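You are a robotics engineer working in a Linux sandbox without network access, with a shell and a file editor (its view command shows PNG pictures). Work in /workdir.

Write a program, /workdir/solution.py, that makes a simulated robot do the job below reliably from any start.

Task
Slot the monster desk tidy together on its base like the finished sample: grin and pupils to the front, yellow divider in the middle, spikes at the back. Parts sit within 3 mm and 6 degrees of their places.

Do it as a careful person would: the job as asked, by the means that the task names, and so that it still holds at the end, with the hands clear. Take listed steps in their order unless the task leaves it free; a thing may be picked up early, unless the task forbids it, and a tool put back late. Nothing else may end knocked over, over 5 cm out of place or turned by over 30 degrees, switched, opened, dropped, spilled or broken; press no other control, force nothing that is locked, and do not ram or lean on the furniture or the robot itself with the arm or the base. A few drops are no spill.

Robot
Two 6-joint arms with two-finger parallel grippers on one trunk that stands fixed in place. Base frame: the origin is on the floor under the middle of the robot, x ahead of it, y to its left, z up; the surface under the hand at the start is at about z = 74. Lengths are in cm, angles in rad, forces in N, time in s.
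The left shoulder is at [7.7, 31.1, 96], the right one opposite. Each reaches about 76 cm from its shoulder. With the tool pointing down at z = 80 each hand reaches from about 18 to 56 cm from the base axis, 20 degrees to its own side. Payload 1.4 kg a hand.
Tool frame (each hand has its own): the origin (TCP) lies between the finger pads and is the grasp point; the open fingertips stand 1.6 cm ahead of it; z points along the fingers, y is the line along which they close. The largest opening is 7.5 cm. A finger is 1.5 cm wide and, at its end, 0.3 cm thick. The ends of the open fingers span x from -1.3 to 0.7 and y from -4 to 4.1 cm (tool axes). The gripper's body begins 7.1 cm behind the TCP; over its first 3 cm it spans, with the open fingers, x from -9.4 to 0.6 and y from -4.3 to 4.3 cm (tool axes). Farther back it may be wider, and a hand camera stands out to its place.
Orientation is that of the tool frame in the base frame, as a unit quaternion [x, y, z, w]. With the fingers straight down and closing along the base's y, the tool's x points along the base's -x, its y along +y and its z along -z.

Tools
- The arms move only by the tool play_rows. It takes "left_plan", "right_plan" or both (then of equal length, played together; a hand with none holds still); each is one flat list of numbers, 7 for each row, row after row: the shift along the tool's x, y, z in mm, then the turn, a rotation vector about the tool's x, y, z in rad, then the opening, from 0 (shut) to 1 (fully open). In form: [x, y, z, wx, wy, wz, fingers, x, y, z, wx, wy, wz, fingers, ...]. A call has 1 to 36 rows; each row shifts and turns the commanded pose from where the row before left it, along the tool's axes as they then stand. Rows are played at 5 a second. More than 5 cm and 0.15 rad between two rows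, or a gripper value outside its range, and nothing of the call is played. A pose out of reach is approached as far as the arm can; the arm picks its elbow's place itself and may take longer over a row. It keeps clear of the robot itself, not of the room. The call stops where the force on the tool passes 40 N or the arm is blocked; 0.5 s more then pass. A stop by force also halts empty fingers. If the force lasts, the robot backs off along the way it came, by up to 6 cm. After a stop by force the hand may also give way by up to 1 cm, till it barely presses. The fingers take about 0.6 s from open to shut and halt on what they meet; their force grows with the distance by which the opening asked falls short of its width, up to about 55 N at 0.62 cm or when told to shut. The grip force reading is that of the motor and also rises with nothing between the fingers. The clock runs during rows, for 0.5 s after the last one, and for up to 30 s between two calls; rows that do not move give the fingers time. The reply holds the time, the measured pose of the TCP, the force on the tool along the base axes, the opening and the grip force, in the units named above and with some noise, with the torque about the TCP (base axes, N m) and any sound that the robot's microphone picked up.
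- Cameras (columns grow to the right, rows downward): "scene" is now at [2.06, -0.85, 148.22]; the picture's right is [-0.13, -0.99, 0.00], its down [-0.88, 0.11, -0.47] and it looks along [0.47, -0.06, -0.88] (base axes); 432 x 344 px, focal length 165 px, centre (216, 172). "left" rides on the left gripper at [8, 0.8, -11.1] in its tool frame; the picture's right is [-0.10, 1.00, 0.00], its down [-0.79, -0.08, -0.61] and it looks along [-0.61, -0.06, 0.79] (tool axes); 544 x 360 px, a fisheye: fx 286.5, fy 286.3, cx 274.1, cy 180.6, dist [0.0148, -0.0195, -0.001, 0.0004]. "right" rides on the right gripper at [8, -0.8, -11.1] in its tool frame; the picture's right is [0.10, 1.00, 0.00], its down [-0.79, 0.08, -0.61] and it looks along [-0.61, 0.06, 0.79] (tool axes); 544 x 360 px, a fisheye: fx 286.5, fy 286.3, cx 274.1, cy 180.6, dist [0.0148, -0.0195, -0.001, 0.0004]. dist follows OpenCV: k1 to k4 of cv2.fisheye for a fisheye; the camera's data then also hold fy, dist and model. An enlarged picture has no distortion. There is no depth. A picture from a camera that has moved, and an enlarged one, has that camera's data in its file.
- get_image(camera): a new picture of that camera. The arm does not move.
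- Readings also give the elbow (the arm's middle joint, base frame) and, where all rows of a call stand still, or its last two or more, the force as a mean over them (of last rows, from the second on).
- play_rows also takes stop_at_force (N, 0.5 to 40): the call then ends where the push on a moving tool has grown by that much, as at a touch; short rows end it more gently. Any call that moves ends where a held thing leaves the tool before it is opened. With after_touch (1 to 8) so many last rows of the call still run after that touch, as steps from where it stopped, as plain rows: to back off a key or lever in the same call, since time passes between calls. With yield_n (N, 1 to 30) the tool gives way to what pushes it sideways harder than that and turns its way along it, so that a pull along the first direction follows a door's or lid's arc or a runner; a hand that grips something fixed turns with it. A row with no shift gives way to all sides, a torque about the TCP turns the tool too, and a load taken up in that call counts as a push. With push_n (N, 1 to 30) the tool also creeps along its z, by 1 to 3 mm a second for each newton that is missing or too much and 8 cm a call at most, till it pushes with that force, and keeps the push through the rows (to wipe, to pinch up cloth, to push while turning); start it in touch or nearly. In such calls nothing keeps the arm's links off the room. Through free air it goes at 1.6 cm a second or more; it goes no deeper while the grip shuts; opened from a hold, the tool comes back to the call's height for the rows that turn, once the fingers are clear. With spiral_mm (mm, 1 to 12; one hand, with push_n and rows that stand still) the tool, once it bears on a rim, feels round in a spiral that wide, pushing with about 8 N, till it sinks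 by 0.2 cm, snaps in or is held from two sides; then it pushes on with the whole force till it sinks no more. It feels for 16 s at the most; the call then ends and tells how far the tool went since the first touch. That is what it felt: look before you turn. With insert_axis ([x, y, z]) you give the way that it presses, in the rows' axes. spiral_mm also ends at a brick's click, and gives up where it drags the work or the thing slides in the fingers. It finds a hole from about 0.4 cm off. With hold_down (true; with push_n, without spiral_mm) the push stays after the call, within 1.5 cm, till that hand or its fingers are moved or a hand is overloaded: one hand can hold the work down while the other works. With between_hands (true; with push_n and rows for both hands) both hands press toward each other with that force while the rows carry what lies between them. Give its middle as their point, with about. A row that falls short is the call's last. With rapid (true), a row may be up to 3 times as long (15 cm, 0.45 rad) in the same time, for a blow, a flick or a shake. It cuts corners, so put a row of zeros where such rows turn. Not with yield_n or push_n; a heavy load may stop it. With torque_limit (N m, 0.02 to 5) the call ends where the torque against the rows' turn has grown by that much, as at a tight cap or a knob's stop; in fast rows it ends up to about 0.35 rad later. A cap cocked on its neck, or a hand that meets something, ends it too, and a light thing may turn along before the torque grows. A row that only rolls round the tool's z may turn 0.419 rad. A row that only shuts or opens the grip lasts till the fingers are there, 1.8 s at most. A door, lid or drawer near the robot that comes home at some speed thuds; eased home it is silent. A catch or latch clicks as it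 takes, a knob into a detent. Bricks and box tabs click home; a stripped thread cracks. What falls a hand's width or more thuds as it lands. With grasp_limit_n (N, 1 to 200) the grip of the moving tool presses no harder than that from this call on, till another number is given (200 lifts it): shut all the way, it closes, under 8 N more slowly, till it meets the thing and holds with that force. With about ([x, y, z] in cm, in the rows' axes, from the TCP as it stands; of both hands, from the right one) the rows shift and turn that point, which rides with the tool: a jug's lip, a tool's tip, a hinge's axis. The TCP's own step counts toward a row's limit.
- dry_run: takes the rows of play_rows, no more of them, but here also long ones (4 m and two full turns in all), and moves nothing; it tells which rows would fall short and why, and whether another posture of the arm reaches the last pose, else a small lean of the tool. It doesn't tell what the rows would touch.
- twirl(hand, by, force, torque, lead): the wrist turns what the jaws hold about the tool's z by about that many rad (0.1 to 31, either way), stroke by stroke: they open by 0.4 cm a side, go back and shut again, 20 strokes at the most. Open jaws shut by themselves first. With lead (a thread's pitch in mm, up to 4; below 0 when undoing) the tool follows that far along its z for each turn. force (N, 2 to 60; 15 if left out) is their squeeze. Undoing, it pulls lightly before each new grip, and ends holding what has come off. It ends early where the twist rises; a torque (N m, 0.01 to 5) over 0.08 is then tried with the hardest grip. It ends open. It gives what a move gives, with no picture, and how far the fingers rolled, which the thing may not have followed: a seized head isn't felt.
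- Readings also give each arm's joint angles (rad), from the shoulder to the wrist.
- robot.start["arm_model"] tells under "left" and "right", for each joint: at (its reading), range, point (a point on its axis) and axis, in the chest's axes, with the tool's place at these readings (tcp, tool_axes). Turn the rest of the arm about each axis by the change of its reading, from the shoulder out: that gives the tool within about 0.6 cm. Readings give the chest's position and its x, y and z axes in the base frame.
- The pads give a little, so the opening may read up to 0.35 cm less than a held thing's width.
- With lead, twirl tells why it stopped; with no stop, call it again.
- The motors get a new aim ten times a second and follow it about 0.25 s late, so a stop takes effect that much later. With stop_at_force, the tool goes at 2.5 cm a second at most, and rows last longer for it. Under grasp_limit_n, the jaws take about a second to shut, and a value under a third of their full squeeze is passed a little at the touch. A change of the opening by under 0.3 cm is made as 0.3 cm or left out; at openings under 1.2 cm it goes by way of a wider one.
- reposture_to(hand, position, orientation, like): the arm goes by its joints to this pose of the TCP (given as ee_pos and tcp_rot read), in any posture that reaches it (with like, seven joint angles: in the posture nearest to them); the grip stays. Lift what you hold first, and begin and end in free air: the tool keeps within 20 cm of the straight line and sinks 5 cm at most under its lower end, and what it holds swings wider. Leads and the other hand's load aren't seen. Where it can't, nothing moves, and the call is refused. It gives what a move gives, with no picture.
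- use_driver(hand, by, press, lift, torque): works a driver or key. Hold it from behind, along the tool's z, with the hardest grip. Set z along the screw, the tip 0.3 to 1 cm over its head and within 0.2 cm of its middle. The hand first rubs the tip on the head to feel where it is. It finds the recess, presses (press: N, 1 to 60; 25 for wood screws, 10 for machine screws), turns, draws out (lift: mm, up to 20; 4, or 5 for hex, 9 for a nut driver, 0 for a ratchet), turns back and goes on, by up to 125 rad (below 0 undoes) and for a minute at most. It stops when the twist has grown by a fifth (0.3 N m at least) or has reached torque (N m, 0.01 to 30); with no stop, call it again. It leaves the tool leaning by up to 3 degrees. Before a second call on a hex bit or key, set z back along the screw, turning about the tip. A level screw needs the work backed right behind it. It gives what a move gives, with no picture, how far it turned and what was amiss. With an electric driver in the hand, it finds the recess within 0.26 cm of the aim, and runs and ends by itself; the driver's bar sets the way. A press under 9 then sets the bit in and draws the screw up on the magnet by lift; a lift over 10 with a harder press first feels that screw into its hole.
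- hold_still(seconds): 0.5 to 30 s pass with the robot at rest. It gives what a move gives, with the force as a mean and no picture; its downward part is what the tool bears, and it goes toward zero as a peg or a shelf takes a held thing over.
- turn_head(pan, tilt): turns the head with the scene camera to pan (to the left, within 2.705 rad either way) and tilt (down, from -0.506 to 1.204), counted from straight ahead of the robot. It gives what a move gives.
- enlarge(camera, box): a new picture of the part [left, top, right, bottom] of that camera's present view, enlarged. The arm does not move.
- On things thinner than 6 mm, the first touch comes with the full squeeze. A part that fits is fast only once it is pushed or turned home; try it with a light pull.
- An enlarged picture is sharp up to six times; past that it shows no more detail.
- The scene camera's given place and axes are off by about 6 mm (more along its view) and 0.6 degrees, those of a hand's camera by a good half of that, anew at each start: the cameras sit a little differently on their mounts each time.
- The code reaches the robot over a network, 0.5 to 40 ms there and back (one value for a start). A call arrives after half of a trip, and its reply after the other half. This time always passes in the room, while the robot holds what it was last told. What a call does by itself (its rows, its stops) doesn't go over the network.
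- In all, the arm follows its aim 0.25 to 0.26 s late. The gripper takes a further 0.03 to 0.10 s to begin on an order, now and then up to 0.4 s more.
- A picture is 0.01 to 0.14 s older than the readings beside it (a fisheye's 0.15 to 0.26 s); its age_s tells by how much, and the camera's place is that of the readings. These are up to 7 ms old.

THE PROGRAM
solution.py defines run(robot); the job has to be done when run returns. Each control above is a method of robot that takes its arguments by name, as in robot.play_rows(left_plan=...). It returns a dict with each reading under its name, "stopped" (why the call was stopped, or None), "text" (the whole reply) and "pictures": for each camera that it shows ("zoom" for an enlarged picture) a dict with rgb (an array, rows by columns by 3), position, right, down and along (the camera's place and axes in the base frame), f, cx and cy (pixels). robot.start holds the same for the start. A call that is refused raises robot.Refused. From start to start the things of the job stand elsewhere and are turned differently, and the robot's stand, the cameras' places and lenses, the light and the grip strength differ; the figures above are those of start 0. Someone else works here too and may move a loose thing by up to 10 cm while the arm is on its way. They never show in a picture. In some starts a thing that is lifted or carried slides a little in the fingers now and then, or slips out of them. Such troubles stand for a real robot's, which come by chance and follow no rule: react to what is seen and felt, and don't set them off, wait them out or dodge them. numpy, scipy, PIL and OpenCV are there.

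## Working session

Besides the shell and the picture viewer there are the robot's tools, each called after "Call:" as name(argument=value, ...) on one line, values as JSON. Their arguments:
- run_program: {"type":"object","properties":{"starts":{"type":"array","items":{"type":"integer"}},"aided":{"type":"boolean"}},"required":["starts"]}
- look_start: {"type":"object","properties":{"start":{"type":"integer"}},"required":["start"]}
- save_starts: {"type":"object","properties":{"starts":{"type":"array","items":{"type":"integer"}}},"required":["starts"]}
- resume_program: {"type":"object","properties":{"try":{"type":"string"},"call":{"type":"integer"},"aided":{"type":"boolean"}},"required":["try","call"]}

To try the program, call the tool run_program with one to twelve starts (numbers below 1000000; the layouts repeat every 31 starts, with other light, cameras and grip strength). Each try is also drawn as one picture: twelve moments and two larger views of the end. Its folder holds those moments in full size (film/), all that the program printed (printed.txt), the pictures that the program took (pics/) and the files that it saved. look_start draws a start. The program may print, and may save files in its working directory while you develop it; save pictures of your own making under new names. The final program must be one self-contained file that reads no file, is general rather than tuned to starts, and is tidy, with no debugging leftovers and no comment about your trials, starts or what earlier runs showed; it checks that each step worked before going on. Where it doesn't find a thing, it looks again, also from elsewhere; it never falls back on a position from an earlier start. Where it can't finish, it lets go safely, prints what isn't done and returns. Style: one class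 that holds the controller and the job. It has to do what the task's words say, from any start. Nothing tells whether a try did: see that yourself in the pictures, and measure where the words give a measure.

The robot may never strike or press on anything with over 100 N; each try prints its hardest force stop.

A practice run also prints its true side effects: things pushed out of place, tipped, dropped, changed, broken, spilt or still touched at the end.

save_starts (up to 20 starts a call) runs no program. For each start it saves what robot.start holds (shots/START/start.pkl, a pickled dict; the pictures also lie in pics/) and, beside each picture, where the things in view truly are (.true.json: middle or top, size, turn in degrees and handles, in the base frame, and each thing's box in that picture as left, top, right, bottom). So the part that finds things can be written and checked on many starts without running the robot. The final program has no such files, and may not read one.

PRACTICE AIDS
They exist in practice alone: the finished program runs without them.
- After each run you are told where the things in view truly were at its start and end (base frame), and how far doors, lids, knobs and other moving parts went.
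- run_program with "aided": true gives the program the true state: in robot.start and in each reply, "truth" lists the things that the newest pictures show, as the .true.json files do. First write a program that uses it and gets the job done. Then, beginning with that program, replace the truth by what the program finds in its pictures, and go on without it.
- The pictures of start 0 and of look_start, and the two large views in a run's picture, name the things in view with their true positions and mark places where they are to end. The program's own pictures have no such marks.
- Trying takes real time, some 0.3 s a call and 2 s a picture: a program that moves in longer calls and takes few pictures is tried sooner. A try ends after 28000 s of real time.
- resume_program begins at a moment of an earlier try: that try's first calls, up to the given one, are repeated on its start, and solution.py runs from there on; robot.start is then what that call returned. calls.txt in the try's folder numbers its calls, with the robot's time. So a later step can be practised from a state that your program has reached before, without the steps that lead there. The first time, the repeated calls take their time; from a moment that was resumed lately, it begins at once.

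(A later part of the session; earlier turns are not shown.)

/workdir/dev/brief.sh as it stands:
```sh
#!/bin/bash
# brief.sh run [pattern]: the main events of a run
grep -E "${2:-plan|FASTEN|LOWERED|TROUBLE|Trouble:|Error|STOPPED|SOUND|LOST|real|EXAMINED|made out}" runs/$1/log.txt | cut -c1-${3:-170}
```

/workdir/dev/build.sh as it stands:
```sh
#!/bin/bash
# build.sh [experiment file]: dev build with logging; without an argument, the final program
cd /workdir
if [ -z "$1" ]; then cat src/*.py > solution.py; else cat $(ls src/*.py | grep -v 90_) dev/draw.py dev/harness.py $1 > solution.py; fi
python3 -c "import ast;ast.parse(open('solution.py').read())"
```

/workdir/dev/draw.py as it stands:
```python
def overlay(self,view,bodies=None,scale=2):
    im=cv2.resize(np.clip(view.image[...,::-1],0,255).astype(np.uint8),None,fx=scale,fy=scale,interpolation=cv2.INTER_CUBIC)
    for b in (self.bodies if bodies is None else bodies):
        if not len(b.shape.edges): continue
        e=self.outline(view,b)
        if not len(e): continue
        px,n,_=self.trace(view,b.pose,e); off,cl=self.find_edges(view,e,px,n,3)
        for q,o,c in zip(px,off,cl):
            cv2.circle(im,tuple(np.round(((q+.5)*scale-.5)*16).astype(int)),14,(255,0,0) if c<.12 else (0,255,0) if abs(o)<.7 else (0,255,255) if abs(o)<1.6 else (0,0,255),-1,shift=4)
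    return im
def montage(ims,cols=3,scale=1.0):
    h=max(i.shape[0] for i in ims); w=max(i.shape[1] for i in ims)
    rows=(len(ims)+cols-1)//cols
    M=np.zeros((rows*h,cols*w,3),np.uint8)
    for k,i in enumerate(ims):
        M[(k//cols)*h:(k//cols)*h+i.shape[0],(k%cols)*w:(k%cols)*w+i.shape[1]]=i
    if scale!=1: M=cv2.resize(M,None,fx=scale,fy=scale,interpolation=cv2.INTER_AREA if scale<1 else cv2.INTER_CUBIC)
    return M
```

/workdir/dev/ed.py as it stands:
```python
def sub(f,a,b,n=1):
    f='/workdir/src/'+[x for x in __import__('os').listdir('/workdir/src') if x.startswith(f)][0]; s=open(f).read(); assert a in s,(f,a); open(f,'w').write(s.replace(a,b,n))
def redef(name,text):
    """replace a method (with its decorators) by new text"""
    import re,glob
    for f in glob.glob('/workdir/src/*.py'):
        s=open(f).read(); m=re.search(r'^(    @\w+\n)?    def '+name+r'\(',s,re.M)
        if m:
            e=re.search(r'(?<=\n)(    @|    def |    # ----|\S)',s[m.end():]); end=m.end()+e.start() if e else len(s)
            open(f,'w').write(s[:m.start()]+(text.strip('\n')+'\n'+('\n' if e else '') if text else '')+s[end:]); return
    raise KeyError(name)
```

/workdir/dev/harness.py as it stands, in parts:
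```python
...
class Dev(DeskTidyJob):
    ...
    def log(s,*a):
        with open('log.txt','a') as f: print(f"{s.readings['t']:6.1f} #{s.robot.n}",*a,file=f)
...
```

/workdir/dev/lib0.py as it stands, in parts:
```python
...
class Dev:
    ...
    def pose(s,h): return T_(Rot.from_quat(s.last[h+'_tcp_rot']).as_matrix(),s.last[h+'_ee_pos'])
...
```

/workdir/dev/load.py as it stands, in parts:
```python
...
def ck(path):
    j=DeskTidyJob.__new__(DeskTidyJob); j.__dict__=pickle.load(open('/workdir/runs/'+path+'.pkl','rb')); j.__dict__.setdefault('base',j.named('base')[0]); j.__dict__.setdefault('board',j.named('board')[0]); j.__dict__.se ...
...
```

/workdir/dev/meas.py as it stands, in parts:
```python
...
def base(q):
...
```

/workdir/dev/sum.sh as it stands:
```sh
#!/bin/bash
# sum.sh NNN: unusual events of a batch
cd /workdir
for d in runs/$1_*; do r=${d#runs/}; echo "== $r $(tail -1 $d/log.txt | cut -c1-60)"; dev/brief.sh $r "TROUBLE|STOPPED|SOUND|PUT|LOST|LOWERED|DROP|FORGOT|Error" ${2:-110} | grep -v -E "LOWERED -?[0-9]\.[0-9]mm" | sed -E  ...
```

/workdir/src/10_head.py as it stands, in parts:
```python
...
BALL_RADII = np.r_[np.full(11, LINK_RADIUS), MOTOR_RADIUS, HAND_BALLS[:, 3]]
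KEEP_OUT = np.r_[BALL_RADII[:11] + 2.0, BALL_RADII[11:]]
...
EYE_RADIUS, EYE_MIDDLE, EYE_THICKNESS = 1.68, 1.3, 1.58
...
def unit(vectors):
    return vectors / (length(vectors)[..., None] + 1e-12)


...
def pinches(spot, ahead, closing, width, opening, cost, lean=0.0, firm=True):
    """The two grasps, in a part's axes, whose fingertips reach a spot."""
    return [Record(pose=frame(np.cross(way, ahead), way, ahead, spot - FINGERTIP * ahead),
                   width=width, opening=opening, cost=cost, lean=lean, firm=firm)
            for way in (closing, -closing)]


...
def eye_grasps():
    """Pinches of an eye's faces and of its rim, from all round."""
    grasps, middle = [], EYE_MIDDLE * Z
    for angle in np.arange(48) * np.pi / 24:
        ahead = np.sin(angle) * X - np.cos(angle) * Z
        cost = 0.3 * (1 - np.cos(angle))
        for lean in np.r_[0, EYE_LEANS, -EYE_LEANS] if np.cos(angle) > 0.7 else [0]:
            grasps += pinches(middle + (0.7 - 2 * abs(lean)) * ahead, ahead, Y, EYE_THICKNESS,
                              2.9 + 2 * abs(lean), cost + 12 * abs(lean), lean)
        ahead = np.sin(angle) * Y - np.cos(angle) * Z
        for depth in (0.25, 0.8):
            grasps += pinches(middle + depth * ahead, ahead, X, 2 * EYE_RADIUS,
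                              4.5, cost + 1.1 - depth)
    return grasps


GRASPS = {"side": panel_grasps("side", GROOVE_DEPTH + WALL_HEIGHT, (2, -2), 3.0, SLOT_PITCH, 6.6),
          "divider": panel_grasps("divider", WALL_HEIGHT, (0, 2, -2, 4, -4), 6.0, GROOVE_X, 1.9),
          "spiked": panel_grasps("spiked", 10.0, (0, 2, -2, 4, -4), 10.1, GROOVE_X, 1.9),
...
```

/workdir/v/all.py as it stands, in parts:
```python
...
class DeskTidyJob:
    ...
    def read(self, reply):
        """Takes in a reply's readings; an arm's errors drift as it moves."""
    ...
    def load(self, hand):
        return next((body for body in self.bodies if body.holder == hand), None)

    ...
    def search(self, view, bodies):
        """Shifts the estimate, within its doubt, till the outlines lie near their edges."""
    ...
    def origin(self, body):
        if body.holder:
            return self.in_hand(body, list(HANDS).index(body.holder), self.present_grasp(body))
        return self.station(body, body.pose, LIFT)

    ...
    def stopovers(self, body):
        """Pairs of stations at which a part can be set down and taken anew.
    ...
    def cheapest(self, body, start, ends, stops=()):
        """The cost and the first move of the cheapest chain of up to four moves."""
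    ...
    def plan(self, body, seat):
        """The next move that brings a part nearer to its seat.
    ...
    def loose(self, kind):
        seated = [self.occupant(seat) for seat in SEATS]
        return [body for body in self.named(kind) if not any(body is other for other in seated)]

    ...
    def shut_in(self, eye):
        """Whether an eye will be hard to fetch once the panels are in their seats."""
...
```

Call:
run_program(starts=[4479,4486,4480,4481,4471,4476,4482,4491], aided=true)

```text
start 4479: the program ran to its end; ended at 799 s after 529 calls; force stops 0; side effects: none; picture: runs/057_start4479/film.png
truly, at the start (base frame, cm): side panel middle [49.5, 9.5, 79.2], turned -90.0 degrees; side panel middle [49.5, 24.0, 79.2], turned -90.0 degrees; spiked panel middle [62.0, 25.0, 80.9], turned -90.0 degrees; divider panel middle [65.5, 9.5, 78.9], turned -90.0 degrees; face panel middle [51.0, -25.5, 79.5], turned -90.0 degrees; wooden eye middle [52.5, -50.7, 75.5], turned -4.0 degrees; wooden eye middle [52.0, -42.5, 76.4], turned 149.0 degrees
truly, at the end (base frame, cm): side panel middle [52.7, -12.8, 79.9], turned 179.0 degrees; side panel middle [52.9, -2.8, 79.9], turned -1.0 degrees; spiked panel middle [56.8, -7.8, 82.3], turned -91.0 degrees; divider panel middle [52.8, -7.8, 80.3], turned 89.0 degrees; face panel middle [48.8, -7.7, 80.9], turned -91.0 degrees; wooden eye middle [48.8, -10.3, 85.8], turned -90.0 degrees; wooden eye middle [48.9, -5.1, 85.8], turned -91.0 degrees
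The desk tidy is complete.

start 4486: the program ran to its end; ended at 775 s after 519 calls; force stops 0; side effects: none; picture: runs/057_start4486/film.png
truly, at the start (base frame, cm): side panel middle [49.5, 14.5, 79.2], turned -90.0 degrees; side panel middle [49.5, 29.0, 79.2], turned -90.0 degrees; spiked panel middle [62.0, 30.0, 80.9], turned -90.0 degrees; divider panel middle [65.5, 14.5, 78.9], turned -90.0 degrees; face panel middle [51.0, -20.5, 79.5], turned -90.0 degrees; wooden eye middle [38.8, -1.0, 76.4], turned 139.0 degrees; wooden eye middle [45.7, -13.9, 76.4], turned 171.0 degrees; finished desk tidy middle [63.3, -35.5, 81.6], turned -90.0 degrees; red jumper middle [58.3, -69.9, 76.7], its own corners (two of the hem, then the upper outer ends) [[59.2, -60.6, 74.5], [63.6, -81.1, 74.2], [57.3, -72.0, 74.1], [56.1, -70.7, 74.1]], the middle of its top edge [65.5, -72.3, 74.2], 15% lying open
truly, at the end (base frame, cm): side panel middle [55.2, -7.7, 79.9], turned 178.0 degrees; side panel middle [55.4, 2.3, 79.9], turned -2.0 degrees; spiked panel middle [59.3, -2.8, 82.3], turned -92.0 degrees; divider panel middle [55.3, -2.7, 80.3], turned 88.0 degrees; face panel middle [51.3, -2.6, 80.9], turned -92.0 degrees; wooden eye middle [51.4, 0.1, 85.8], turned -92.0 degrees; wooden eye middle [51.2, -5.1, 85.8], turned -92.0 degrees
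The desk tidy is complete.

start 4480: the program ran to its end; ended at 687 s after 463 calls; force stops 0; side effects: none; picture: runs/057_start4480/film.png
truly, at the start (base frame, cm): side panel middle [44.5, 9.5, 79.2], turned -90.0 degrees; side panel middle [44.5, 24.0, 79.2], turned -90.0 degrees; spiked panel middle [57.0, 25.0, 80.9], turned -90.0 degrees; divider panel middle [60.5, 9.5, 78.9], turned -90.0 degrees; face panel middle [46.0, -25.5, 79.5], turned -90.0 degrees; wooden eye middle [39.7, -15.2, 76.4], turned 98.0 degrees; wooden eye middle [41.1, -51.0, 75.5], turned 114.0 degrees; desk tidy base middle [50.5, -8.0, 75.6], turned -90.0 degrees; desk tidy project board middle [49.5, -8.0, 75.4], turned -90.0 degrees; finished desk tidy middle [58.3, -40.5, 81.6], turned -90.0 degrees
truly, at the end (base frame, cm): side panel middle [50.6, -13.0, 79.9], turned -180.0 degrees; side panel middle [50.6, -3.0, 79.9], turned 0.0 degrees; spiked panel middle [54.6, -8.0, 82.3], turned -90.0 degrees; divider panel middle [50.6, -8.0, 80.3], turned -90.0 degrees; face panel middle [46.6, -7.9, 80.9], turned -90.0 degrees; wooden eye middle [46.6, -10.5, 85.8], turned -89.0 degrees; wooden eye middle [46.6, -5.4, 85.8], turned -89.0 degrees
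The desk tidy is complete.

start 4481: the program ran to its end; ended at 767 s after 519 calls; force stops 0; side effects: none; picture: runs/057_start4481/film.png
truly, at the start (base frame, cm): side panel middle [44.5, 24.5, 79.2], turned -90.0 degrees; side panel middle [44.5, 39.0, 79.2], turned -90.0 degrees; spiked panel middle [57.0, 40.0, 80.9], turned -90.0 degrees; divider panel middle [60.5, 24.5, 78.9], turned -90.0 degrees; face panel middle [46.0, -10.5, 79.5], turned -90.0 degrees; wooden eye middle [57.7, -6.8, 76.4], turned -107.0 degrees; wooden eye middle [45.4, -36.4, 74.8], turned 39.0 degrees; red jumper middle [53.3, -59.9, 76.7], its own corners (two of the hem, then the upper outer ends) [[54.2, -50.6, 74.5], [58.5, -71.1, 74.2], [52.2, -62.0, 74.1], [51.0, -60.7, 74.1]], the middle of its top edge [60.5, -62.4, 74.2], 15% lying open; finished desk tidy middle [58.3, -25.5, 81.6], turned -90.0 degrees
truly, at the end (base frame, cm): side panel middle [50.6, 1.9, 79.9], turned 0.0 degrees; side panel middle [50.6, 11.9, 79.9], turned 180.0 degrees; spiked panel middle [54.6, 6.9, 82.3], turned 90.0 degrees; divider panel middle [50.6, 6.9, 80.3], turned -90.0 degrees; face panel middle [46.6, 6.9, 80.9], turned -90.0 degrees; wooden eye middle [46.6, 9.5, 85.8], turned -90.0 degrees; wooden eye middle [46.6, 4.3, 85.8], turned -90.0 degrees; red jumper middle [53.3, -59.9, 76.7], its own corners (two of the hem, then the upper outer ends) [[54.2, -50.6, 74.5], [58.5, -71.1, 74.2], [52.2, -62.0, 74.1], [51.0, -60.7, 74.1]], the middle of its top edge [60.5, -62.4, 74.2], 15% lying open
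The desk tidy is complete.

start 4471: the program ran to its end; ended at 764 s after 486 calls; force stops 0; side effects: none; picture: runs/057_start4471/film.png
truly, at the start (base frame, cm): side panel middle [34.5, 29.5, 79.2], turned -90.0 degrees; side panel middle [34.5, 44.0, 79.2], turned -90.0 degrees; spiked panel middle [47.0, 45.0, 80.9], turned -90.0 degrees; divider panel middle [50.5, 29.5, 78.9], turned -90.0 degrees; face panel middle [36.0, -5.5, 79.5], turned -90.0 degrees; wooden eye middle [26.1, 5.9, 76.4], turned -109.0 degrees; wooden eye middle [22.7, -30.4, 74.8], turned -30.0 degrees; red jumper middle [43.3, -54.9, 76.7], its own corners (two of the hem, then the upper outer ends) [[44.2, -45.6, 74.5], [48.6, -66.1, 74.2], [42.2, -57.0, 74.1], [41.1, -55.7, 74.1]], the middle of its top edge [50.5, -57.3, 74.2], 15% lying open; desk tidy base middle [40.5, 12.0, 75.6], turned -90.0 degrees; desk tidy project board middle [39.5, 12.0, 75.4], turned -90.0 degrees; finished desk tidy middle [48.3, -20.5, 81.6], turned -90.0 degrees
truly, at the end (base frame, cm): side panel middle [40.5, 7.0, 79.9], turned 0.0 degrees; side panel middle [40.5, 17.0, 79.9], turned 0.0 degrees; spiked panel middle [44.5, 12.0, 82.3], turned -90.0 degrees; divider panel middle [40.5, 12.0, 80.3], turned -90.0 degrees; face panel middle [36.5, 11.9, 80.9], turned -90.0 degrees; wooden eye middle [36.6, 14.5, 85.8], turned -90.0 degrees; wooden eye middle [36.6, 9.3, 85.8], turned -89.0 degrees; red jumper middle [43.3, -54.9, 76.7], its own corners (two of the hem, then the upper outer ends) [[44.2, -45.6, 74.5], [48.6, -66.1, 74.2], [42.2, -57.0, 74.1], [41.1, -55.7, 74.1]], the middle of its top edge [50.5, -57.3, 74.2], 15% lying open; desk tidy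 project board middle [39.5, 12.0, 75.4], turned -90.0 degrees; desk tidy base middle [40.5, 12.0, 75.6], turned -90.0 degrees; finished desk tidy middle [48.3, -20.5, 81.6], turned -90.0 degrees
The desk tidy is complete.

start 4476: the program ran to its end; ended at 797 s after 525 calls; force stops 0; side effects: none; picture: runs/057_start4476/film.png
truly, at the start (base frame, cm): side panel middle [39.5, 9.5, 79.2], turned -90.0 degrees; side panel middle [39.5, 24.0, 79.2], turned -90.0 degrees; spiked panel middle [52.0, 25.0, 80.9], turned -90.0 degrees; divider panel middle [55.5, 9.5, 78.9], turned -90.0 degrees; face panel middle [41.0, -25.5, 79.5], turned -90.0 degrees; wooden eye middle [29.0, -40.1, 76.4], turned -5.0 degrees; wooden eye middle [25.0, -20.6, 74.8], turned 75.0 degrees; desk tidy base middle [45.5, -8.0, 75.6], turned -90.0 degrees; desk tidy project board middle [44.5, -8.0, 75.4], turned -90.0 degrees; finished desk tidy middle [53.3, -40.5, 81.6], turned -90.0 degrees
truly, at the end (base frame, cm): side panel middle [45.6, -13.1, 79.9], turned -180.0 degrees; side panel middle [45.6, -3.1, 79.9], turned 0.0 degrees; spiked panel middle [49.6, -8.1, 82.3], turned -90.0 degrees; divider panel middle [45.6, -8.1, 80.3], turned -90.0 degrees; face panel middle [41.6, -8.1, 80.9], turned -90.0 degrees; wooden eye middle [41.6, -5.5, 85.8], turned -90.0 degrees; wooden eye middle [41.6, -10.7, 85.8], turned -90.0 degrees; finished desk tidy middle [53.3, -40.5, 81.6], turned -90.0 degrees
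Setback: the eye slipped out of the right hand.
The desk tidy is complete.

start 4482: the program ran to its end; ended at 739 s after 478 calls; force stops 0; side effects: none; picture: runs/057_start4482/film.png
truly, at the start (base frame, cm): side panel middle [39.5, 14.5, 79.2], turned -90.0 degrees; side panel middle [39.5, 29.0, 79.2], turned -90.0 degrees; spiked panel middle [52.0, 30.0, 80.9], turned -90.0 degrees; divider panel middle [55.5, 14.5, 78.9], turned -90.0 degrees; face panel middle [41.0, -20.5, 79.5], turned -90.0 degrees; wooden eye middle [25.6, -44.8, 74.8], turned 120.0 degrees; wooden eye middle [33.3, -13.3, 76.4], turned -123.0 degrees; finished desk tidy middle [53.3, -35.5, 81.6], turned -90.0 degrees; red jumper middle [48.3, -69.9, 76.7], its own corners (two of the hem, then the upper outer ends) [[49.2, -60.6, 74.5], [53.5, -81.1, 74.2], [47.2, -72.0, 74.1], [46.0, -70.7, 74.1]], the middle of its top edge [55.5, -72.4, 74.2], 15% lying open
truly, at the end (base frame, cm): side panel middle [45.6, -8.0, 79.9], turned 0.0 degrees; side panel middle [45.6, 2.0, 79.9], turned 180.0 degrees; spiked panel middle [49.6, -3.0, 82.3], turned 90.0 degrees; divider panel middle [45.6, -3.0, 80.3], turned -90.0 degrees; face panel middle [41.6, -3.0, 80.9], turned -90.0 degrees; wooden eye middle [41.6, -5.6, 85.8], turned -89.0 degrees; wooden eye middle [41.6, -0.4, 85.8], turned -90.0 degrees; finished desk tidy middle [53.3, -35.5, 81.6], turned -90.0 degrees; red jumper middle [48.3, -69.9, 76.7], its own corners (two of the hem, then the upper outer ends) [[49.2, -60.6, 74.5], [53.5, -81.1, 74.2], [47.2, -72.0, 74.1], [46.0, -70.7, 74.1]], the middle of its top edge [55.5, -72.4, 74.2], 15% lying open
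The desk tidy is complete.

start 4491: the program ran to its end; ended at 645 s after 429 calls; force stops 0; side effects: none; picture: runs/057_start4491/film.png
truly, at the start (base frame, cm): side panel middle [34.5, 24.5, 79.2], turned -90.0 degrees; side panel middle [34.5, 39.0, 79.2], turned -90.0 degrees; spiked panel middle [47.0, 40.0, 80.9], turned -90.0 degrees; divider panel middle [50.5, 24.5, 78.9], turned -90.0 degrees; face panel middle [36.0, -10.5, 79.5], turned -90.0 degrees; wooden eye middle [32.6, -4.8, 76.4], turned -149.0 degrees; wooden eye middle [32.3, -13.2, 76.4], turned -36.0 degrees; desk tidy base middle [40.5, 7.0, 75.6], turned -90.0 degrees; desk tidy project board middle [39.5, 7.0, 75.4], turned -90.0 degrees; finished desk tidy middle [48.3, -25.5, 81.6], turned -90.0 degrees
truly, at the end (base frame, cm): side panel middle [40.6, 2.0, 79.9], turned 0.0 degrees; side panel middle [40.6, 12.0, 79.9], turned 0.0 degrees; spiked panel middle [44.6, 7.0, 82.3], turned 90.0 degrees; divider panel middle [40.6, 7.0, 80.3], turned 90.0 degrees; face panel middle [36.5, 6.9, 80.9], turned -90.0 degrees; wooden eye middle [36.6, 9.5, 85.8], turned -89.0 degrees; wooden eye middle [36.6, 4.3, 85.8], turned -90.0 degrees; red jumper middle [43.3, -59.9, 76.7], its own corners (two of the hem, then the upper outer ends) [[44.2, -50.6, 74.5], [48.6, -71.1, 74.2], [42.3, -62.0, 74.1], [41.1, -60.7, 74.1]], the middle of its top edge [50.5, -62.3, 74.2], 15% lying open; finished desk tidy middle [48.3, -25.5, 81.6], turned -90.0 degrees
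The desk tidy is complete.
```

```bash
cd /workdir && cp -r src bak/src_057; dev/sum.sh 057 150 | head -40; grep -c LOWERED runs/057_*/log.txt | tr '\n' ' '; grep -h -B3 -A6 "slipped" runs/057_start4476/log.txt | cut -c1-170
```

```text
== 057_start4471  764.2 #486 real 830 cpu 177 MB 295
== 057_start4476  797.2 #525 real 881 cpu 202 MB 290
 635.7 #424 STOPPED stopped in row 13 (right hand): the held thing left the tool; 
 635.7 #424 SOUND heard: thud
 637.0 #425 TROUBLE the eye slipped out of the right hand
== 057_start4479  798.9 #529 real 855 cpu 170 MB 284
== 057_start4480  686.7 #463 real 737 cpu 130 MB 291
== 057_start4481  767.0 #519 real 861 cpu 185 MB 285
 268.9 #185 LOWERED 40.5mm F [3.7, -1.2, 0.9] now [ 1.2  2.2 42.4  0.6 -0.2  0.1]
== 057_start4482  739.3 #478 real 798 cpu 172 MB 290
== 057_start4486  774.6 #519 real 854 cpu 162 MB 284
  63.0 #24     look 10 right sid:31/1.00 fac:78/0.96 bas:283/0.91 eye:42/0.93 eye*:75/0.12 d[ 0.1  0.   0.  -0.   0.   0. ] LOST
  63.0 #24 EXAMINED eye [ 46.3 -13.1  76.4] z [-0.    0.01  1.  ] y [ 0.15  0.99 -0.01] FORGOTTEN
== 057_start4491  644.5 #429 real 714 cpu 138 MB 286
runs/057_start4471/log.txt:9 runs/057_start4476/log.txt:9 runs/057_start4479/log.txt:8 runs/057_start4480/log.txt:7 runs/057_start4481/log.txt:10 runs/057_start4482/log.txt:9 runs/057_start4486/log.txt:7 runs/057_start4491/log.txt:7  632.2 #423     look 187 right cam 0.0mm 0.00d eye*:53/1.00 d[-0.   0.5 -0.2 -1.  -0.   0. ] 
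 635.7 #424 STOPPED stopped in row 13 (right hand): the held thing left the tool; the commanded pose is now the measured one t: 635.7
 635.7 #424 SOUND heard: thud
 637.0 #425 TROUBLE the eye slipped out of the right hand
 642.5 #434     look 188 None cam 0.3mm 0.02d sam:1048/0.87 sid:81/0.98 sid:117/0.82 spi:200/0.95 div:157/0.83 fac:294/0.91 bas:217/0.89 eye:75/1.00  
 644.8 #442     look 189 None cam 0.2mm 0.01d sam:1048/0.88 sid:81/0.98 sid:117/0.84 spi:200/0.94 div:157/0.83 fac:294/0.91 bas:217/0.89 eye:75/1.00  
 649.5 #444     look 190 right cam 2.4mm 0.42d sam:81/1.00  
 649.5 #444 made out eye 191 (array([ 36.7, -44.9,  75.7]), np.float64(0.99)) cpu 1.4
 656.9 #446     look 192 right cam 2.2mm 0.54d sam:32/1.00 eye*:54/1.00 d[ 3.7 -0.2 -1.7 -0.4  1.6  1. ] 
 656.9 #446 FLAT 193 1.00->1.00 turned 1 tilt 88 yaw -177 [ 36.2 -43.6  75.7] true [([38.0, -43.2, 75.7], 90, 4.0)]
```

```bash
cd /workdir && cat > v/sl.py <<'E'
import glob,re,collections,numpy as np
R=collections.defaultdict(lambda:[0,[]])
for f in sorted(glob.glob('runs/0[345]*_*/log.txt')):
    run=int(f.split('/')[1][:3])
    if run<33: continue
    T=open(f).read()
    if 'DROP' in T.upper().replace('DROPPED_NOT',''): continue
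    L=T.split('\n'); cur=None; plans=[]; last=''
    for l in L:
        m=re.search(r'plan (\w+) \w+ \[(.*?)\] ([\d.]+) (\w+) \[(.*?)\] w ([\d.]+) lean (-?\d+) (\w+)',l)
        if m:
            if last!='plan': plans=[]
            plans.append(m); last='plan'; continue
        if 'TAKEN' in l and plans:
            last=''; m=min(plans,key=lambda m:float(m[3])); plans=[]
            v=np.array(m[5].split(),float)
            cur=('panel',) if m[1]!='eye' else (m[6],round(1.6+(v[3:]-[0,0,1.3])@v[:3],1),m[8]); R[cur][0]+=1; t0=float(l.split()[0])
        elif cur and 'slipped out' in l: R[cur][1].append(f[5:8]+'/'+f[14:-8]+'+%d'%(float(l.split()[0])-t0)); cur=None
        if ' look ' in l: last=''
for k in sorted(R,key=str): print(k,R[k])
E
python3 v/sl.py
```

```text
('1.6', np.float64(0.1), 'set_down') [1, []]
('1.6', np.float64(0.7), 'insert') [106, ['037/101+5', '037/120+3']]
('1.6', np.float64(0.7), 'set_down') [19, ['042/175+61']]
('3.4', np.float64(0.2), 'insert') [23, []]
('3.4', np.float64(0.2), 'set_down') [31, ['056/4419+10']]
('3.4', np.float64(0.3), 'insert') [19, []]
('3.4', np.float64(0.3), 'set_down') [25, ['056/4406+13', '057/4476+4']]
('3.4', np.float64(0.8), 'insert') [22, ['056/4437+23']]
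('3.4', np.float64(0.8), 'set_down') [1, []]
('panel',) [382, ['033/33+3', '037/110+71', '043/202+80', '052/4014+65', '054/4352+85', '056/4437+68']]
```

```bash
cd /workdir && cat dev/x12.py | cut -c1-200 && dev/build.sh dev/x12.py && python3 -c "
for l in (0,3,5,10,13,21): print(4495+l,(4495+l)%31,end='; ')"
```

```text
# drop tests: opens the fingers briefly during the first seconds of chosen parts' trips
import random
class Dropper(Dev):
    armed=None
    def take(s,hand,body,grasp):
        first=not body.holder
        if first and s.todo.get(body.kind,0)>0:
            s.todo[body.kind]-=1; s.armed=[hand,body,body.pose[:3,3].copy(),s.rnd.choice([2.6,3,3.3,4.5,5,6,7,8,10,12]),]
        super().take(hand,body,grasp)
    def play(s,hand,path=(),opening=None,still=0,**o):
        path=np.reshape(path,(-1,6))
        if s.armed and s.armed[0]==hand and s.armed[1].holder==hand and len(path):
            _,body,p0,d=s.armed; a=s.arms[hand]
            tools=arm_chain(hand,path)[0]; far=length(tools[:,:3,3]-a.reading[:3,3]+body.pose[:3,3]-p0)>d
            if far.any():
                k=far.argmax()+1; s.armed=None; w=a.width
                super().play(hand,path[:k]); super().play(hand,path[k:k+2],opening=w+0.7,still=2)
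                s.log('DROPPED',body.kind,d); super().play(hand,opening=0,still=4); return False
        return super().play(hand,path,opening,still,**o)
def run(robot):
    j=Dropper(Counter(robot)); j.rnd=random.Random(int(1000*robot.start['left_ee_pos'][0]+10*robot.start['right_ee_pos'][2]))
    j.todo=dict(divider=1,spiked=1); j.todo[j.rnd.choice(['side','face'])]=1; j.todo['eye']=1
    try: j.run()
    except Exception: j.log(traceback.format_exc()); print('EXC',traceback.format_exc()[-200:])
    j.log('real',round(time.time()-j.t0),'cpu',round(time.process_time()),'MB',__import__('resource').getrusage(0).ru_maxrss>>10)
4495 0; 4498 3; 4500 5; 4505 10; 4508 13; 4516 21; 
```

Call:
run_program(starts=[4495,4498,4500,4505,4508,4516], aided=true)

```text
start 4495: the program ran to its end; ended at 906 s after 575 calls; force stops 0; side effects: none; picture: runs/058_start4495/film.png
truly, at the start (base frame, cm): side panel middle [39.5, 14.5, 79.2], turned -90.0 degrees; side panel middle [39.5, 29.0, 79.2], turned -90.0 degrees; spiked panel middle [52.0, 30.0, 80.9], turned -90.0 degrees; divider panel middle [55.5, 14.5, 78.9], turned -90.0 degrees; face panel middle [41.0, -20.5, 79.5], turned -90.0 degrees; wooden eye middle [31.0, -39.4, 76.4], turned -152.0 degrees; wooden eye middle [46.9, -17.8, 76.4], turned 0.0 degrees; desk tidy project board middle [44.5, -3.0, 75.4], turned -90.0 degrees; desk tidy base middle [45.5, -3.0, 75.6], turned -90.0 degrees; finished desk tidy middle [53.3, -35.5, 81.6], turned -90.0 degrees; red jumper middle [48.3, -69.9, 76.7], its own corners (two of the hem, then the upper outer ends) [[49.2, -60.6, 74.5], [53.5, -81.1, 74.2], [47.2, -72.0, 74.1], [46.0, -70.7, 74.1]], the middle of its top edge [55.5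, -72.4, 74.2], 15% lying open
truly, at the end (base frame, cm): side panel middle [45.9, -7.9, 79.9], turned 180.0 degrees; side panel middle [45.9, 2.1, 79.9], turned 180.0 degrees; spiked panel middle [49.9, -2.9, 82.3], turned -90.0 degrees; divider panel middle [45.9, -2.9, 80.3], turned -90.0 degrees; face panel middle [41.9, -2.8, 80.9], turned -90.0 degrees; wooden eye middle [41.9, -0.2, 85.8], turned -90.0 degrees; wooden eye middle [41.9, -5.4, 85.8], turned -89.0 degrees; finished desk tidy middle [53.3, -35.5, 81.6], turned -90.0 degrees; red jumper middle [48.3, -69.9, 76.7], its own corners (two of the hem, then the upper outer ends) [[49.2, -60.6, 74.5], [53.5, -81.1, 74.2], [47.2, -72.0, 74.1], [46.0, -70.7, 74.1]], the middle of its top edge [55.5, -72.4, 74.2], 15% lying open
Setback: the side slipped out of the left hand.
Setback: the divider slipped out of the left hand.
Setback: the left hand was stopped on its way.
Setback: the eye slipped out of the right hand.
The desk tidy is complete.

start 4498: the program ran to its end; ended at 1193 s after 732 calls; force stops 0; side effects: none; picture: runs/058_start4498/film.png
truly, at the start (base frame, cm): side panel middle [44.5, 19.5, 79.2], turned -90.0 degrees; side panel middle [44.5, 34.0, 79.2], turned -90.0 degrees; spiked panel middle [57.0, 35.0, 80.9], turned -90.0 degrees; divider panel middle [60.5, 19.5, 78.9], turned -90.0 degrees; face panel middle [46.0, -15.5, 79.5], turned -90.0 degrees; wooden eye middle [34.5, -22.7, 76.4], turned -122.0 degrees; wooden eye middle [41.1, -27.7, 76.4], turned 61.0 degrees; desk tidy base middle [50.5, 2.0, 75.6], turned -90.0 degrees; desk tidy project board middle [49.5, 2.0, 75.4], turned -90.0 degrees; finished desk tidy middle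 [58.3, -30.5, 81.6], turned -90.0 degrees
truly, at the end (base frame, cm): side panel middle [50.9, 7.4, 79.9], turned 0.0 degrees; side panel middle [50.9, -2.6, 79.9], turned -180.0 degrees; spiked panel middle [54.9, 2.4, 82.3], turned -90.0 degrees; divider panel middle [50.9, 2.4, 80.3], turned -90.0 degrees; face panel middle [46.9, 2.4, 80.9], turned -90.0 degrees; wooden eye middle [46.9, 5.0, 85.8], turned -90.0 degrees; wooden eye middle [46.9, -0.2, 85.8], turned -90.0 degrees
Setback: the side slipped out of the left hand.
Setback: the divider slipped out of the left hand.
Setback: the right hand missed the divider.
Setback: the right hand cannot reach its goal.
Setback: the right hand missed the divider.
Setback: the spiked slipped out of the left hand.
Setback: the eye slipped out of the right hand.
The desk tidy is complete.

start 4500: the program ran to its end; ended at 1214 s after 767 calls; force stops 0; side effects: none; picture: runs/058_start4500/film.png
truly, at the start (base frame, cm): side panel middle [39.5, 9.5, 79.2], turned -90.0 degrees; side panel middle [39.5, 24.0, 79.2], turned -90.0 degrees; spiked panel middle [52.0, 25.0, 80.9], turned -90.0 degrees; divider panel middle [55.5, 9.5, 78.9], turned -90.0 degrees; face panel middle [41.0, -25.5, 79.5], turned -90.0 degrees; wooden eye middle [29.1, -43.8, 76.4], turned 18.0 degrees; wooden eye middle [31.0, -26.3, 76.4], turned 121.0 degrees; desk tidy base middle [45.5, -8.0, 75.6], turned -90.0 degrees; desk tidy project board middle [44.5, -8.0, 75.4], turned -90.0 degrees; finished desk tidy middle [53.3, -40.5, 81.6], turned -90.0 degrees
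truly, at the end (base frame, cm): side panel middle [45.7, -13.0, 79.9], turned 180.0 degrees; side panel middle [45.7, -3.0, 79.9], turned 0.0 degrees; spiked panel middle [49.7, -8.0, 82.3], turned -90.0 degrees; divider panel middle [45.7, -8.0, 80.3], turned -90.0 degrees; face panel middle [41.7, -8.0, 80.9], turned -90.0 degrees; wooden eye middle [41.7, -10.6, 85.8], turned -89.0 degrees; wooden eye middle [41.7, -5.4, 85.8], turned -90.0 degrees; finished desk tidy middle [53.3, -40.5, 81.6], turned -90.0 degrees
Setback: the left hand was stopped on its way.
Setback: the spiked slipped out of the left hand.
Setback: the face slipped out of the right hand.
Setback: no face can be brought to its place.
Setback: the right hand missed the face.
Setback: the right hand missed the face.
Setback: the eye slipped out of the right hand.
The desk tidy is complete.

start 4505: the program ran to its end; ended at 1211 s after 732 calls; force stops 0; side effects: none; picture: runs/058_start4505/film.png
truly, at the start (base frame, cm): side panel middle [44.5, 14.5, 79.2], turned -90.0 degrees; side panel middle [44.5, 29.0, 79.2], turned -90.0 degrees; spiked panel middle [57.0, 30.0, 80.9], turned -90.0 degrees; divider panel middle [60.5, 14.5, 78.9], turned -90.0 degrees; face panel middle [46.0, -20.5, 79.5], turned -90.0 degrees; wooden eye middle [61.2, -9.5, 76.4], turned 130.0 degrees; wooden eye middle [48.6, -43.8, 76.4], turned 110.0 degrees; desk tidy base middle [50.5, -3.0, 75.6], turned -90.0 degrees; desk tidy project board middle [49.5, -3.0, 75.4], turned -90.0 degrees; finished desk tidy middle [58.3, -35.5, 81.6], turned -90.0 degrees
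truly, at the end (base frame, cm): side panel middle [50.6, 2.0, 79.9], turned 0.0 degrees; side panel middle [50.6, -8.0, 79.9], turned 0.0 degrees; spiked panel middle [54.6, -2.9, 82.3], turned -90.0 degrees; divider panel middle [50.6, -3.0, 80.3], turned -90.0 degrees; face panel middle [46.6, -2.9, 80.9], turned -90.0 degrees; wooden eye middle [49.9, -21.1, 75.7], turned -178.0 degrees; wooden eye middle [46.6, -0.3, 85.8], turned -90.0 degrees
Setback: the eye slipped out of the right hand.
Setback: the side slipped out of the right hand.
Setback: the divider slipped out of the left hand.
Setback: the spiked slipped out of the left hand.
Setback: no eye can be brought to its place.
Setback: no eye can be brought to its place.
Setback: no eye can be brought to its place.
Setback: no eye can be brought to its place.
Setback: no eye can be brought to its place.
Setback: no eye can be brought to its place.
Setback: no eye can be brought to its place.
Setback: no eye can be brought to its place.
Setback: no eye can be brought to its place.
Not done: right eye.

start 4508: the program ran to its end; ended at 1076 s after 702 calls; force stops 0; side effects: none; picture: runs/058_start4508/film.png
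truly, at the start (base frame, cm): side panel middle [44.5, 29.5, 79.2], turned -90.0 degrees; side panel middle [44.5, 44.0, 79.2], turned -90.0 degrees; spiked panel middle [57.0, 45.0, 80.9], turned -90.0 degrees; divider panel middle [60.5, 29.5, 78.9], turned -90.0 degrees; face panel middle [46.0, -5.5, 79.5], turned -90.0 degrees; wooden eye middle [43.1, -24.1, 76.4], turned 71.0 degrees; wooden eye middle [37.1, -24.3, 76.4], turned 41.0 degrees; desk tidy base middle [50.5, 12.0, 75.6], turned -90.0 degrees; desk tidy project board middle [49.5, 12.0, 75.4], turned -90.0 degrees; finished desk tidy middle [58.3, -20.5, 81.6], turned -90.0 degrees
truly, at the end (base frame, cm): side panel middle [50.6, 7.1, 79.9], turned -179.0 degrees; side panel middle [50.6, 17.1, 79.9], turned -179.0 degrees; spiked panel middle [54.6, 12.2, 82.3], turned 90.0 degrees; divider panel middle [50.6, 12.1, 80.3], turned -90.0 degrees; face panel middle [46.6, 12.0, 80.9], turned -90.0 degrees; wooden eye middle [46.6, 9.4, 85.8], turned -89.0 degrees; wooden eye middle [46.6, 14.6, 85.8], turned -90.0 degrees; red jumper middle [53.3, -54.9, 76.7], its own corners (two of the hem, then the upper outer ends) [[54.2, -45.6, 74.5], [58.6, -66.1, 74.2], [52.2, -57.0, 74.1], [51.1, -55.7, 74.1]], the middle of its top edge [60.5, -57.3, 74.2], 15% lying open
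Setback: the divider slipped out of the left hand.
Setback: the spiked slipped out of the left hand.
Setback: the face slipped out of the left hand.
Setback: the eye slipped out of the right hand.
The desk tidy is complete.

start 4516: the program ran to its end; ended at 1024 s after 656 calls; force stops 0; side effects: none; picture: runs/058_start4516/film.png
truly, at the start (base frame, cm): side panel middle [44.5, 24.5, 79.2], turned -90.0 degrees; side panel middle [44.5, 39.0, 79.2], turned -90.0 degrees; spiked panel middle [57.0, 40.0, 80.9], turned -90.0 degrees; divider panel middle [60.5, 24.5, 78.9], turned -90.0 degrees; face panel middle [46.0, -10.5, 79.5], turned -90.0 degrees; wooden eye middle [63.0, -4.1, 76.4], turned -84.0 degrees; wooden eye middle [37.7, -33.2, 76.4], turned 171.0 degrees; desk tidy base middle [50.5, 7.0, 75.6], turned -90.0 degrees; desk tidy project board middle [49.5, 7.0, 75.4], turned -90.0 degrees; finished desk tidy middle [58.3, -25.5, 81.6], turned -90.0 degrees
truly, at the end (base frame, cm): side panel middle [50.8, 12.2, 79.9], turned -1.0 degrees; side panel middle [50.7, 2.2, 79.9], turned 180.0 degrees; spiked panel middle [54.7, 7.2, 82.3], turned 89.0 degrees; divider panel middle [50.7, 7.2, 80.3], turned 89.0 degrees; face panel middle [46.7, 7.3, 80.9], turned -90.0 degrees; wooden eye middle [46.7, 4.6, 85.8], turned -91.0 degrees; wooden eye middle [46.8, 9.9, 85.8], turned -90.0 degrees; red jumper middle [53.3, -59.9, 76.7], its own corners (two of the hem, then the upper outer ends) [[54.2, -50.6, 74.5], [58.6, -71.1, 74.2], [52.3, -62.0, 74.1], [51.1, -60.7, 74.1]], the middle of its top edge [60.5, -62.3, 74.2], 15% lying open
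Setback: the side slipped out of the left hand.
Setback: the divider slipped out of the left hand.
Setback: the left hand was stopped on its way.
Setback: the eye slipped out of the right hand.
The desk tidy is complete.
```

```bash
cd /workdir; grep -E "DROPPED|plan eye|EXAMINED eye|PUT AWAY" runs/058_start4505/log.txt | cut -c1-150 | head -24; ls runs/058_start4505/ck* | sed 's/.*ck//;s/.pkl//' | sort -n | tr '\n' ' '; cat dev/t52.py | cut -c1-220; sed -n '/^def stand_shape/,/^$/p' src/10_head.py; grep -n '"stand"' src/10_head.py
```

```text
  50.2 #20 EXAMINED eye [ 48.1 -44.3  76.5] z [-0.02 -0.    1.  ] y [-0.95 -0.32 -0.02] 
  67.3 #25 EXAMINED eye [61.4 -9.9 76.3] z [-0.01  0.01  1.  ] y [-0.76 -0.64  0.  ] 
  82.0 #35 plan eye None [ 61.4 -10.   74.9] inf cpu 7.4
  82.0 #35 PUT AWAY eye
 119.8 #50 DROPPED eye 12
 146.9 #73 EXAMINED eye [26.6 38.  75.7] z [ 0.94 -0.07  0.34] y [0.05 1.   0.07] FORGOTTEN
 180.8 #82 EXAMINED eye [ 49.7 -21.6  75.8] z [ 0.08 -1.    0.04] y [0.03 0.04 1.  ] 
 203.5 #98 DROPPED side 4.5
 399.4 #236 DROPPED divider 5
 665.9 #410 DROPPED spiked 5
 907.5 #596 plan eye None [ 48.2 -44.3  75. ] 0.21 right [-0.38  0.   -0.92  0.34  0.    2.13] w 1.6 lean 0 insert cpu 0.1
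 907.5 #596 plan eye None [ 49.6 -20.   75.9] inf cpu 8.9
 993.1 #640 plan eye None [ 49.6 -20.   75.8] inf cpu 8.9
1015.8 #643 EXAMINED eye [ 49.8 -21.5  75.9] z [ 0.03 -1.   -0.04] y [-0.06  0.04 -1.  ] 
1023.5 #652 plan eye None [ 49.7 -20.   75.9] inf cpu 8.0
1039.0 #654 EXAMINED eye [ 49.8 -21.5  75.8] z [ 0.03 -1.   -0.03] y [-0.07  0.03 -1.  ] 
1047.0 #663 plan eye None [ 49.8 -20.   75.8] inf cpu 7.7
1062.7 #665 EXAMINED eye [ 49.8 -21.5  75.8] z [ 0.03 -1.   -0.03] y [-0.06  0.03 -1.  ] 
1070.5 #674 plan eye None [ 49.8 -20.   75.8] inf cpu 8.3
1086.8 #676 EXAMINED eye [ 49.8 -21.5  75.8] z [ 0.03 -1.   -0.04] y [-0.06  0.04 -1.  ] 
1094.7 #685 plan eye None [ 49.8 -20.   75.8] inf cpu 8.1
1110.6 #687 EXAMINED eye [ 49.8 -21.5  75.8] z [ 0.03 -1.   -0.04] y [-0.08  0.03 -1.  ] 
1118.3 #696 plan eye None [ 49.8 -20.   75.8] inf cpu 7.5
1133.8 #698 EXAMINED eye [ 49.8 -21.5  75.8] z [ 0.03 -1.   -0.04] y [-0.06  0.04 -1.  ] 
52 82 100 123 168 217 238 261 293 312 330 389 412 435 473 524 596 640 643 652 654 663 665 674 676 685 687 696 698 707 709 718 720 729 731 # why no plan: feasible first grasps of a loose part
exec(open('/workdir/dev/load.py').read())
j=ck(sys.argv[1]); kind=sys.argv[2]; j.setbacks=0
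print([(t['centre'],t['tilt'],t['yaw']) for t in j.truth if kind in t['name']])
for b in j.loose(kind):
  print(place(b.pose,b.shape.middle),'z',b.pose[:3,2],'y',b.pose[:3,1]); st=j.origin(b); G=GRASPS[kind]
  for side,h in enumerate(HANDS):
    sl=j.solve(h,np.array([st.tools,shift(z=LIFT)@st.tools,j.backed_off(st.tools)]))[1]
    corners = np.array([(x, y, z) for x, z in ((-9.6, -5.2), (10.5, -9.7)) for y in (-4, 4)]); head=place(st.tools,corners)[...,2].min(axis=1)-TABLE_Z
    m=np.where(head>0,(sl+[[0],[.02],[.04]]).min(axis=0),-9); print(h,(m>0.03).sum())
    for i in np.argsort(-m)[:int(sys.argv[3]) if len(sys.argv)>3 else 6]:
        if m[i]<-0.3: break
        g=G[i]; T=st.tools[i]; qq=j.solve(h,np.array([j.backed_off(T,back) for back in (0,1.5,3,4.5)]))[0]
        print('  ',i,'firm' if g.firm else 'tooth',round(g.lean/DEGREE),'ahead',T[:3,2],'slack',sl[:,i],[(o.kind,float(c.round(2))) for o in j.bodies for c in [j.clearance(h,qq,g.opening,[o],[]).min()] if c<0.15])
398:          "stand": shape([block((-3.0, 3.0), ys, (0, 2.0)) for ys in ((-1.2, -0.36), (0.36, 1.2))])}
```

```bash
cd /workdir && python3 dev/t52.py 058_start4505/ck652 eye 14 | cut -c1-190; cat > v/a5.py <<'E'
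exec(open('/workdir/dev/load.py').read())
for c in ('ck82','ck100','ck652'):
  j=ck('058_start4505/'+c); j.setbacks=0
  for mo in (4.3,-9):
    BALL_RADII[11]=KEEP_OUT[11]=mo
    for e in j.loose('eye'):
        if abs(e.pose[1,3]+20)<4:
            m=j.cheapest(e,j.origin(e),[l for l,_ in j.stopovers(e)]); print(c,mo,e.pose[:3,3],'plan',j.plan(e,'right eye').cost,'away',m.cost, 'shut',j.shut_in(e), j.base.pose[:3,3])
E
python3 v/a5.py
```

```text
[([49.9, -21.1, 75.7], 90, -178.0), ([46.6, -0.3, 85.8], 0, -90.0)]
[ 49.73 -21.47  75.86] z [ 0.02 -1.   -0.04] y [-0.05  0.04 -1.  ]
left 0
   173 firm 0 ahead [-0.01 -0.77 -0.64] slack [-0.29 -0.3  -0.15] [('side', -0.87), ('face', -1.96), ('stand', -0.14), ('base', -1.44), ('board', -0.07), ('eye', -0.31), ('eye', -0.24), ('di
right 48
   120 firm 0 ahead [-0.05  0.3  -0.95] slack [0.62 0.59 0.55] [('sample', -0.6), ('stand', -0.12), ('board', -0.07)]
   109 firm 0 ahead [-0.05  0.53 -0.84] slack [0.62 0.61 0.55] [('sample', -1.95), ('stand', -0.32), ('board', -0.08)]
   113 firm 0 ahead [-0.05  0.42 -0.91] slack [0.58 0.58 0.55] [('sample', -1.55), ('stand', -0.15)]
   118 firm 0 ahead [-0.05  0.3  -0.95] slack [0.61 0.57 0.54] [('sample', -0.63), ('stand', -0.01)]
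   107 firm 0 ahead [-0.05  0.53 -0.84] slack [0.63 0.59 0.54] [('sample', -1.89), ('stand', -0.16)]
   115 firm 0 ahead [-0.05  0.42 -0.91] slack [0.57 0.57 0.57] [('sample', -1.86), ('stand', -0.31), ('board', -0.06)]
   126 firm 0 ahead [-0.05  0.17 -0.98] slack [0.66 0.56 0.53] [('sample', -0.43), ('stand', -0.08), ('board', -0.01)]
   114 firm 0 ahead [-0.05  0.42 -0.91] slack [0.57 0.57 0.53] [('sample', 0.01), ('stand', -0.13), ('board', -0.11)]
   112 firm 0 ahead [-0.05  0.42 -0.91] slack [0.56 0.56 0.53] [('sample', -0.02), ('stand', -0.0)]
   103 firm 0 ahead [-0.05  0.64 -0.77] slack [0.67 0.59 0.52] [('sample', -3.11), ('stand', -0.38), ('board', -0.41), ('room', 0.15)]
   124 firm 0 ahead [-0.05  0.17 -0.98] slack [0.65 0.54 0.51] [('sample', 0.09), ('stand', -0.01)]
   101 firm 0 ahead [-0.05  0.64 -0.77] slack [0.65 0.57 0.5 ] [('sample', -2.73), ('stand', -0.24), ('board', -0.33)]
   132 firm 0 ahead [-0.05  0.04 -1.  ] slack [0.62 0.52 0.49] [('stand', -0.08), ('board', 0.07)]
   119 firm 0 ahead [-0.05  0.3  -0.95] slack [0.53 0.53 0.55] [('sample', -0.6), ('stand', -0.04)]
ck82 4.3 [ 49.62 -20.1   75.77] plan inf away inf shut True [50.64 -3.4  74.89]
ck82 -9 [ 49.62 -20.1   75.77] plan inf away inf shut True [50.64 -3.4  74.89]
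ck100 4.3 [ 49.62 -20.1   75.77] plan inf away inf shut True [50.64 -3.41 74.89]
ck100 -9 [ 49.62 -20.1   75.77] plan inf away inf shut True [50.64 -3.41 74.89]
ck652 4.3 [ 49.7  -19.98  75.91] plan inf away inf shut True [50.76 -3.36 74.89]
ck652 -9 [ 49.7  -19.98  75.91] plan inf away inf shut True [50.76 -3.36 74.89]
```

```bash
cd /workdir && sed -n '/^def pinches/,/^$/p' src/10_head.py && cat > v/e.py <<'E'
exec(open('/workdir/dev/ed.py').read())
sub('10','''    """Pinches of an eye's faces and of its rim, from all round."""''','''    """Pinches of an eye's faces and of its rim from all round, and crosswise for tight spots."""''')
sub('10','''                              4.5, cost + 1.1 - depth)
''','''                              4.5, cost + 1.1 - depth)
    for ahead, closing in itertools.product((Y, -Y), (unit(Z + X), Z, unit(Z - X))):
        cut = (EYE_RADIUS - EYE_MIDDLE) * (closing[0] == 0)
        grasps += pinches(middle + cut / 2 * Z + 0.3 * ahead, ahead, closing,
                          2 * EYE_RADIUS - cut, 4.5 - cut, 3.0)
''')
E
python3 v/e.py && python3 v/a5.py | grep " 4.3 " && cat > dev/x14.py <<'E'
RESUME='/workdir/runs/058_start4505/ck652.pkl'
def experiment(j):
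    j.setbacks=0; j.run()
E
dev/build.sh dev/x14.py
```

```text
def pinches(spot, ahead, closing, width, opening, cost, lean=0.0, firm=True):
    """The two grasps, in a part's axes, whose fingertips reach a spot."""
    return [Record(pose=frame(np.cross(way, ahead), way, ahead, spot - FINGERTIP * ahead),
                   width=width, opening=opening, cost=cost, lean=lean, firm=firm)
            for way in (closing, -closing)]

ck82 4.3 [ 49.62 -20.1   75.77] plan 11.868821015136133 away 6.150162878260094 shut False [50.64 -3.4  74.89]
ck100 4.3 [ 49.62 -20.1   75.77] plan 11.869851304474073 away 6.150638204533944 shut False [50.64 -3.41 74.89]
ck652 4.3 [ 49.7  -19.98  75.91] plan 11.56352315004415 away 6.123628638255806 shut False [50.76 -3.36 74.89]
```

Call:
resume_program(try="058_start4505", call=652, aided=true)

```text
start 4505: the program ran to its end; ended at 1219 s after 119 calls; force stops 0; side effects: none; picture: runs/059_start4505/film.png
truly, at the start (base frame, cm): side panel middle [44.5, 14.5, 79.2], turned -90.0 degrees; side panel middle [44.5, 29.0, 79.2], turned -90.0 degrees; spiked panel middle [57.0, 30.0, 80.9], turned -90.0 degrees; divider panel middle [60.5, 14.5, 78.9], turned -90.0 degrees; face panel middle [46.0, -20.5, 79.5], turned -90.0 degrees; wooden eye middle [61.2, -9.5, 76.4], turned 130.0 degrees; wooden eye middle [48.6, -43.8, 76.4], turned 110.0 degrees; desk tidy base middle [50.5, -3.0, 75.6], turned -90.0 degrees; desk tidy project board middle [49.5, -3.0, 75.4], turned -90.0 degrees; finished desk tidy middle [58.3, -35.5, 81.6], turned -90.0 degrees
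truly, at the end (base frame, cm): side panel middle [50.6, 2.0, 79.9], turned 0.0 degrees; side panel middle [50.6, -8.0, 79.9], turned 0.0 degrees; spiked panel middle [54.6, -2.9, 82.3], turned -90.0 degrees; divider panel middle [50.6, -3.0, 80.3], turned -90.0 degrees; face panel middle [46.6, -2.9, 80.9], turned -90.0 degrees; wooden eye middle [46.6, -5.5, 85.8], turned -90.0 degrees; wooden eye middle [46.6, -0.3, 85.8], turned -90.0 degrees
The desk tidy is complete.
```

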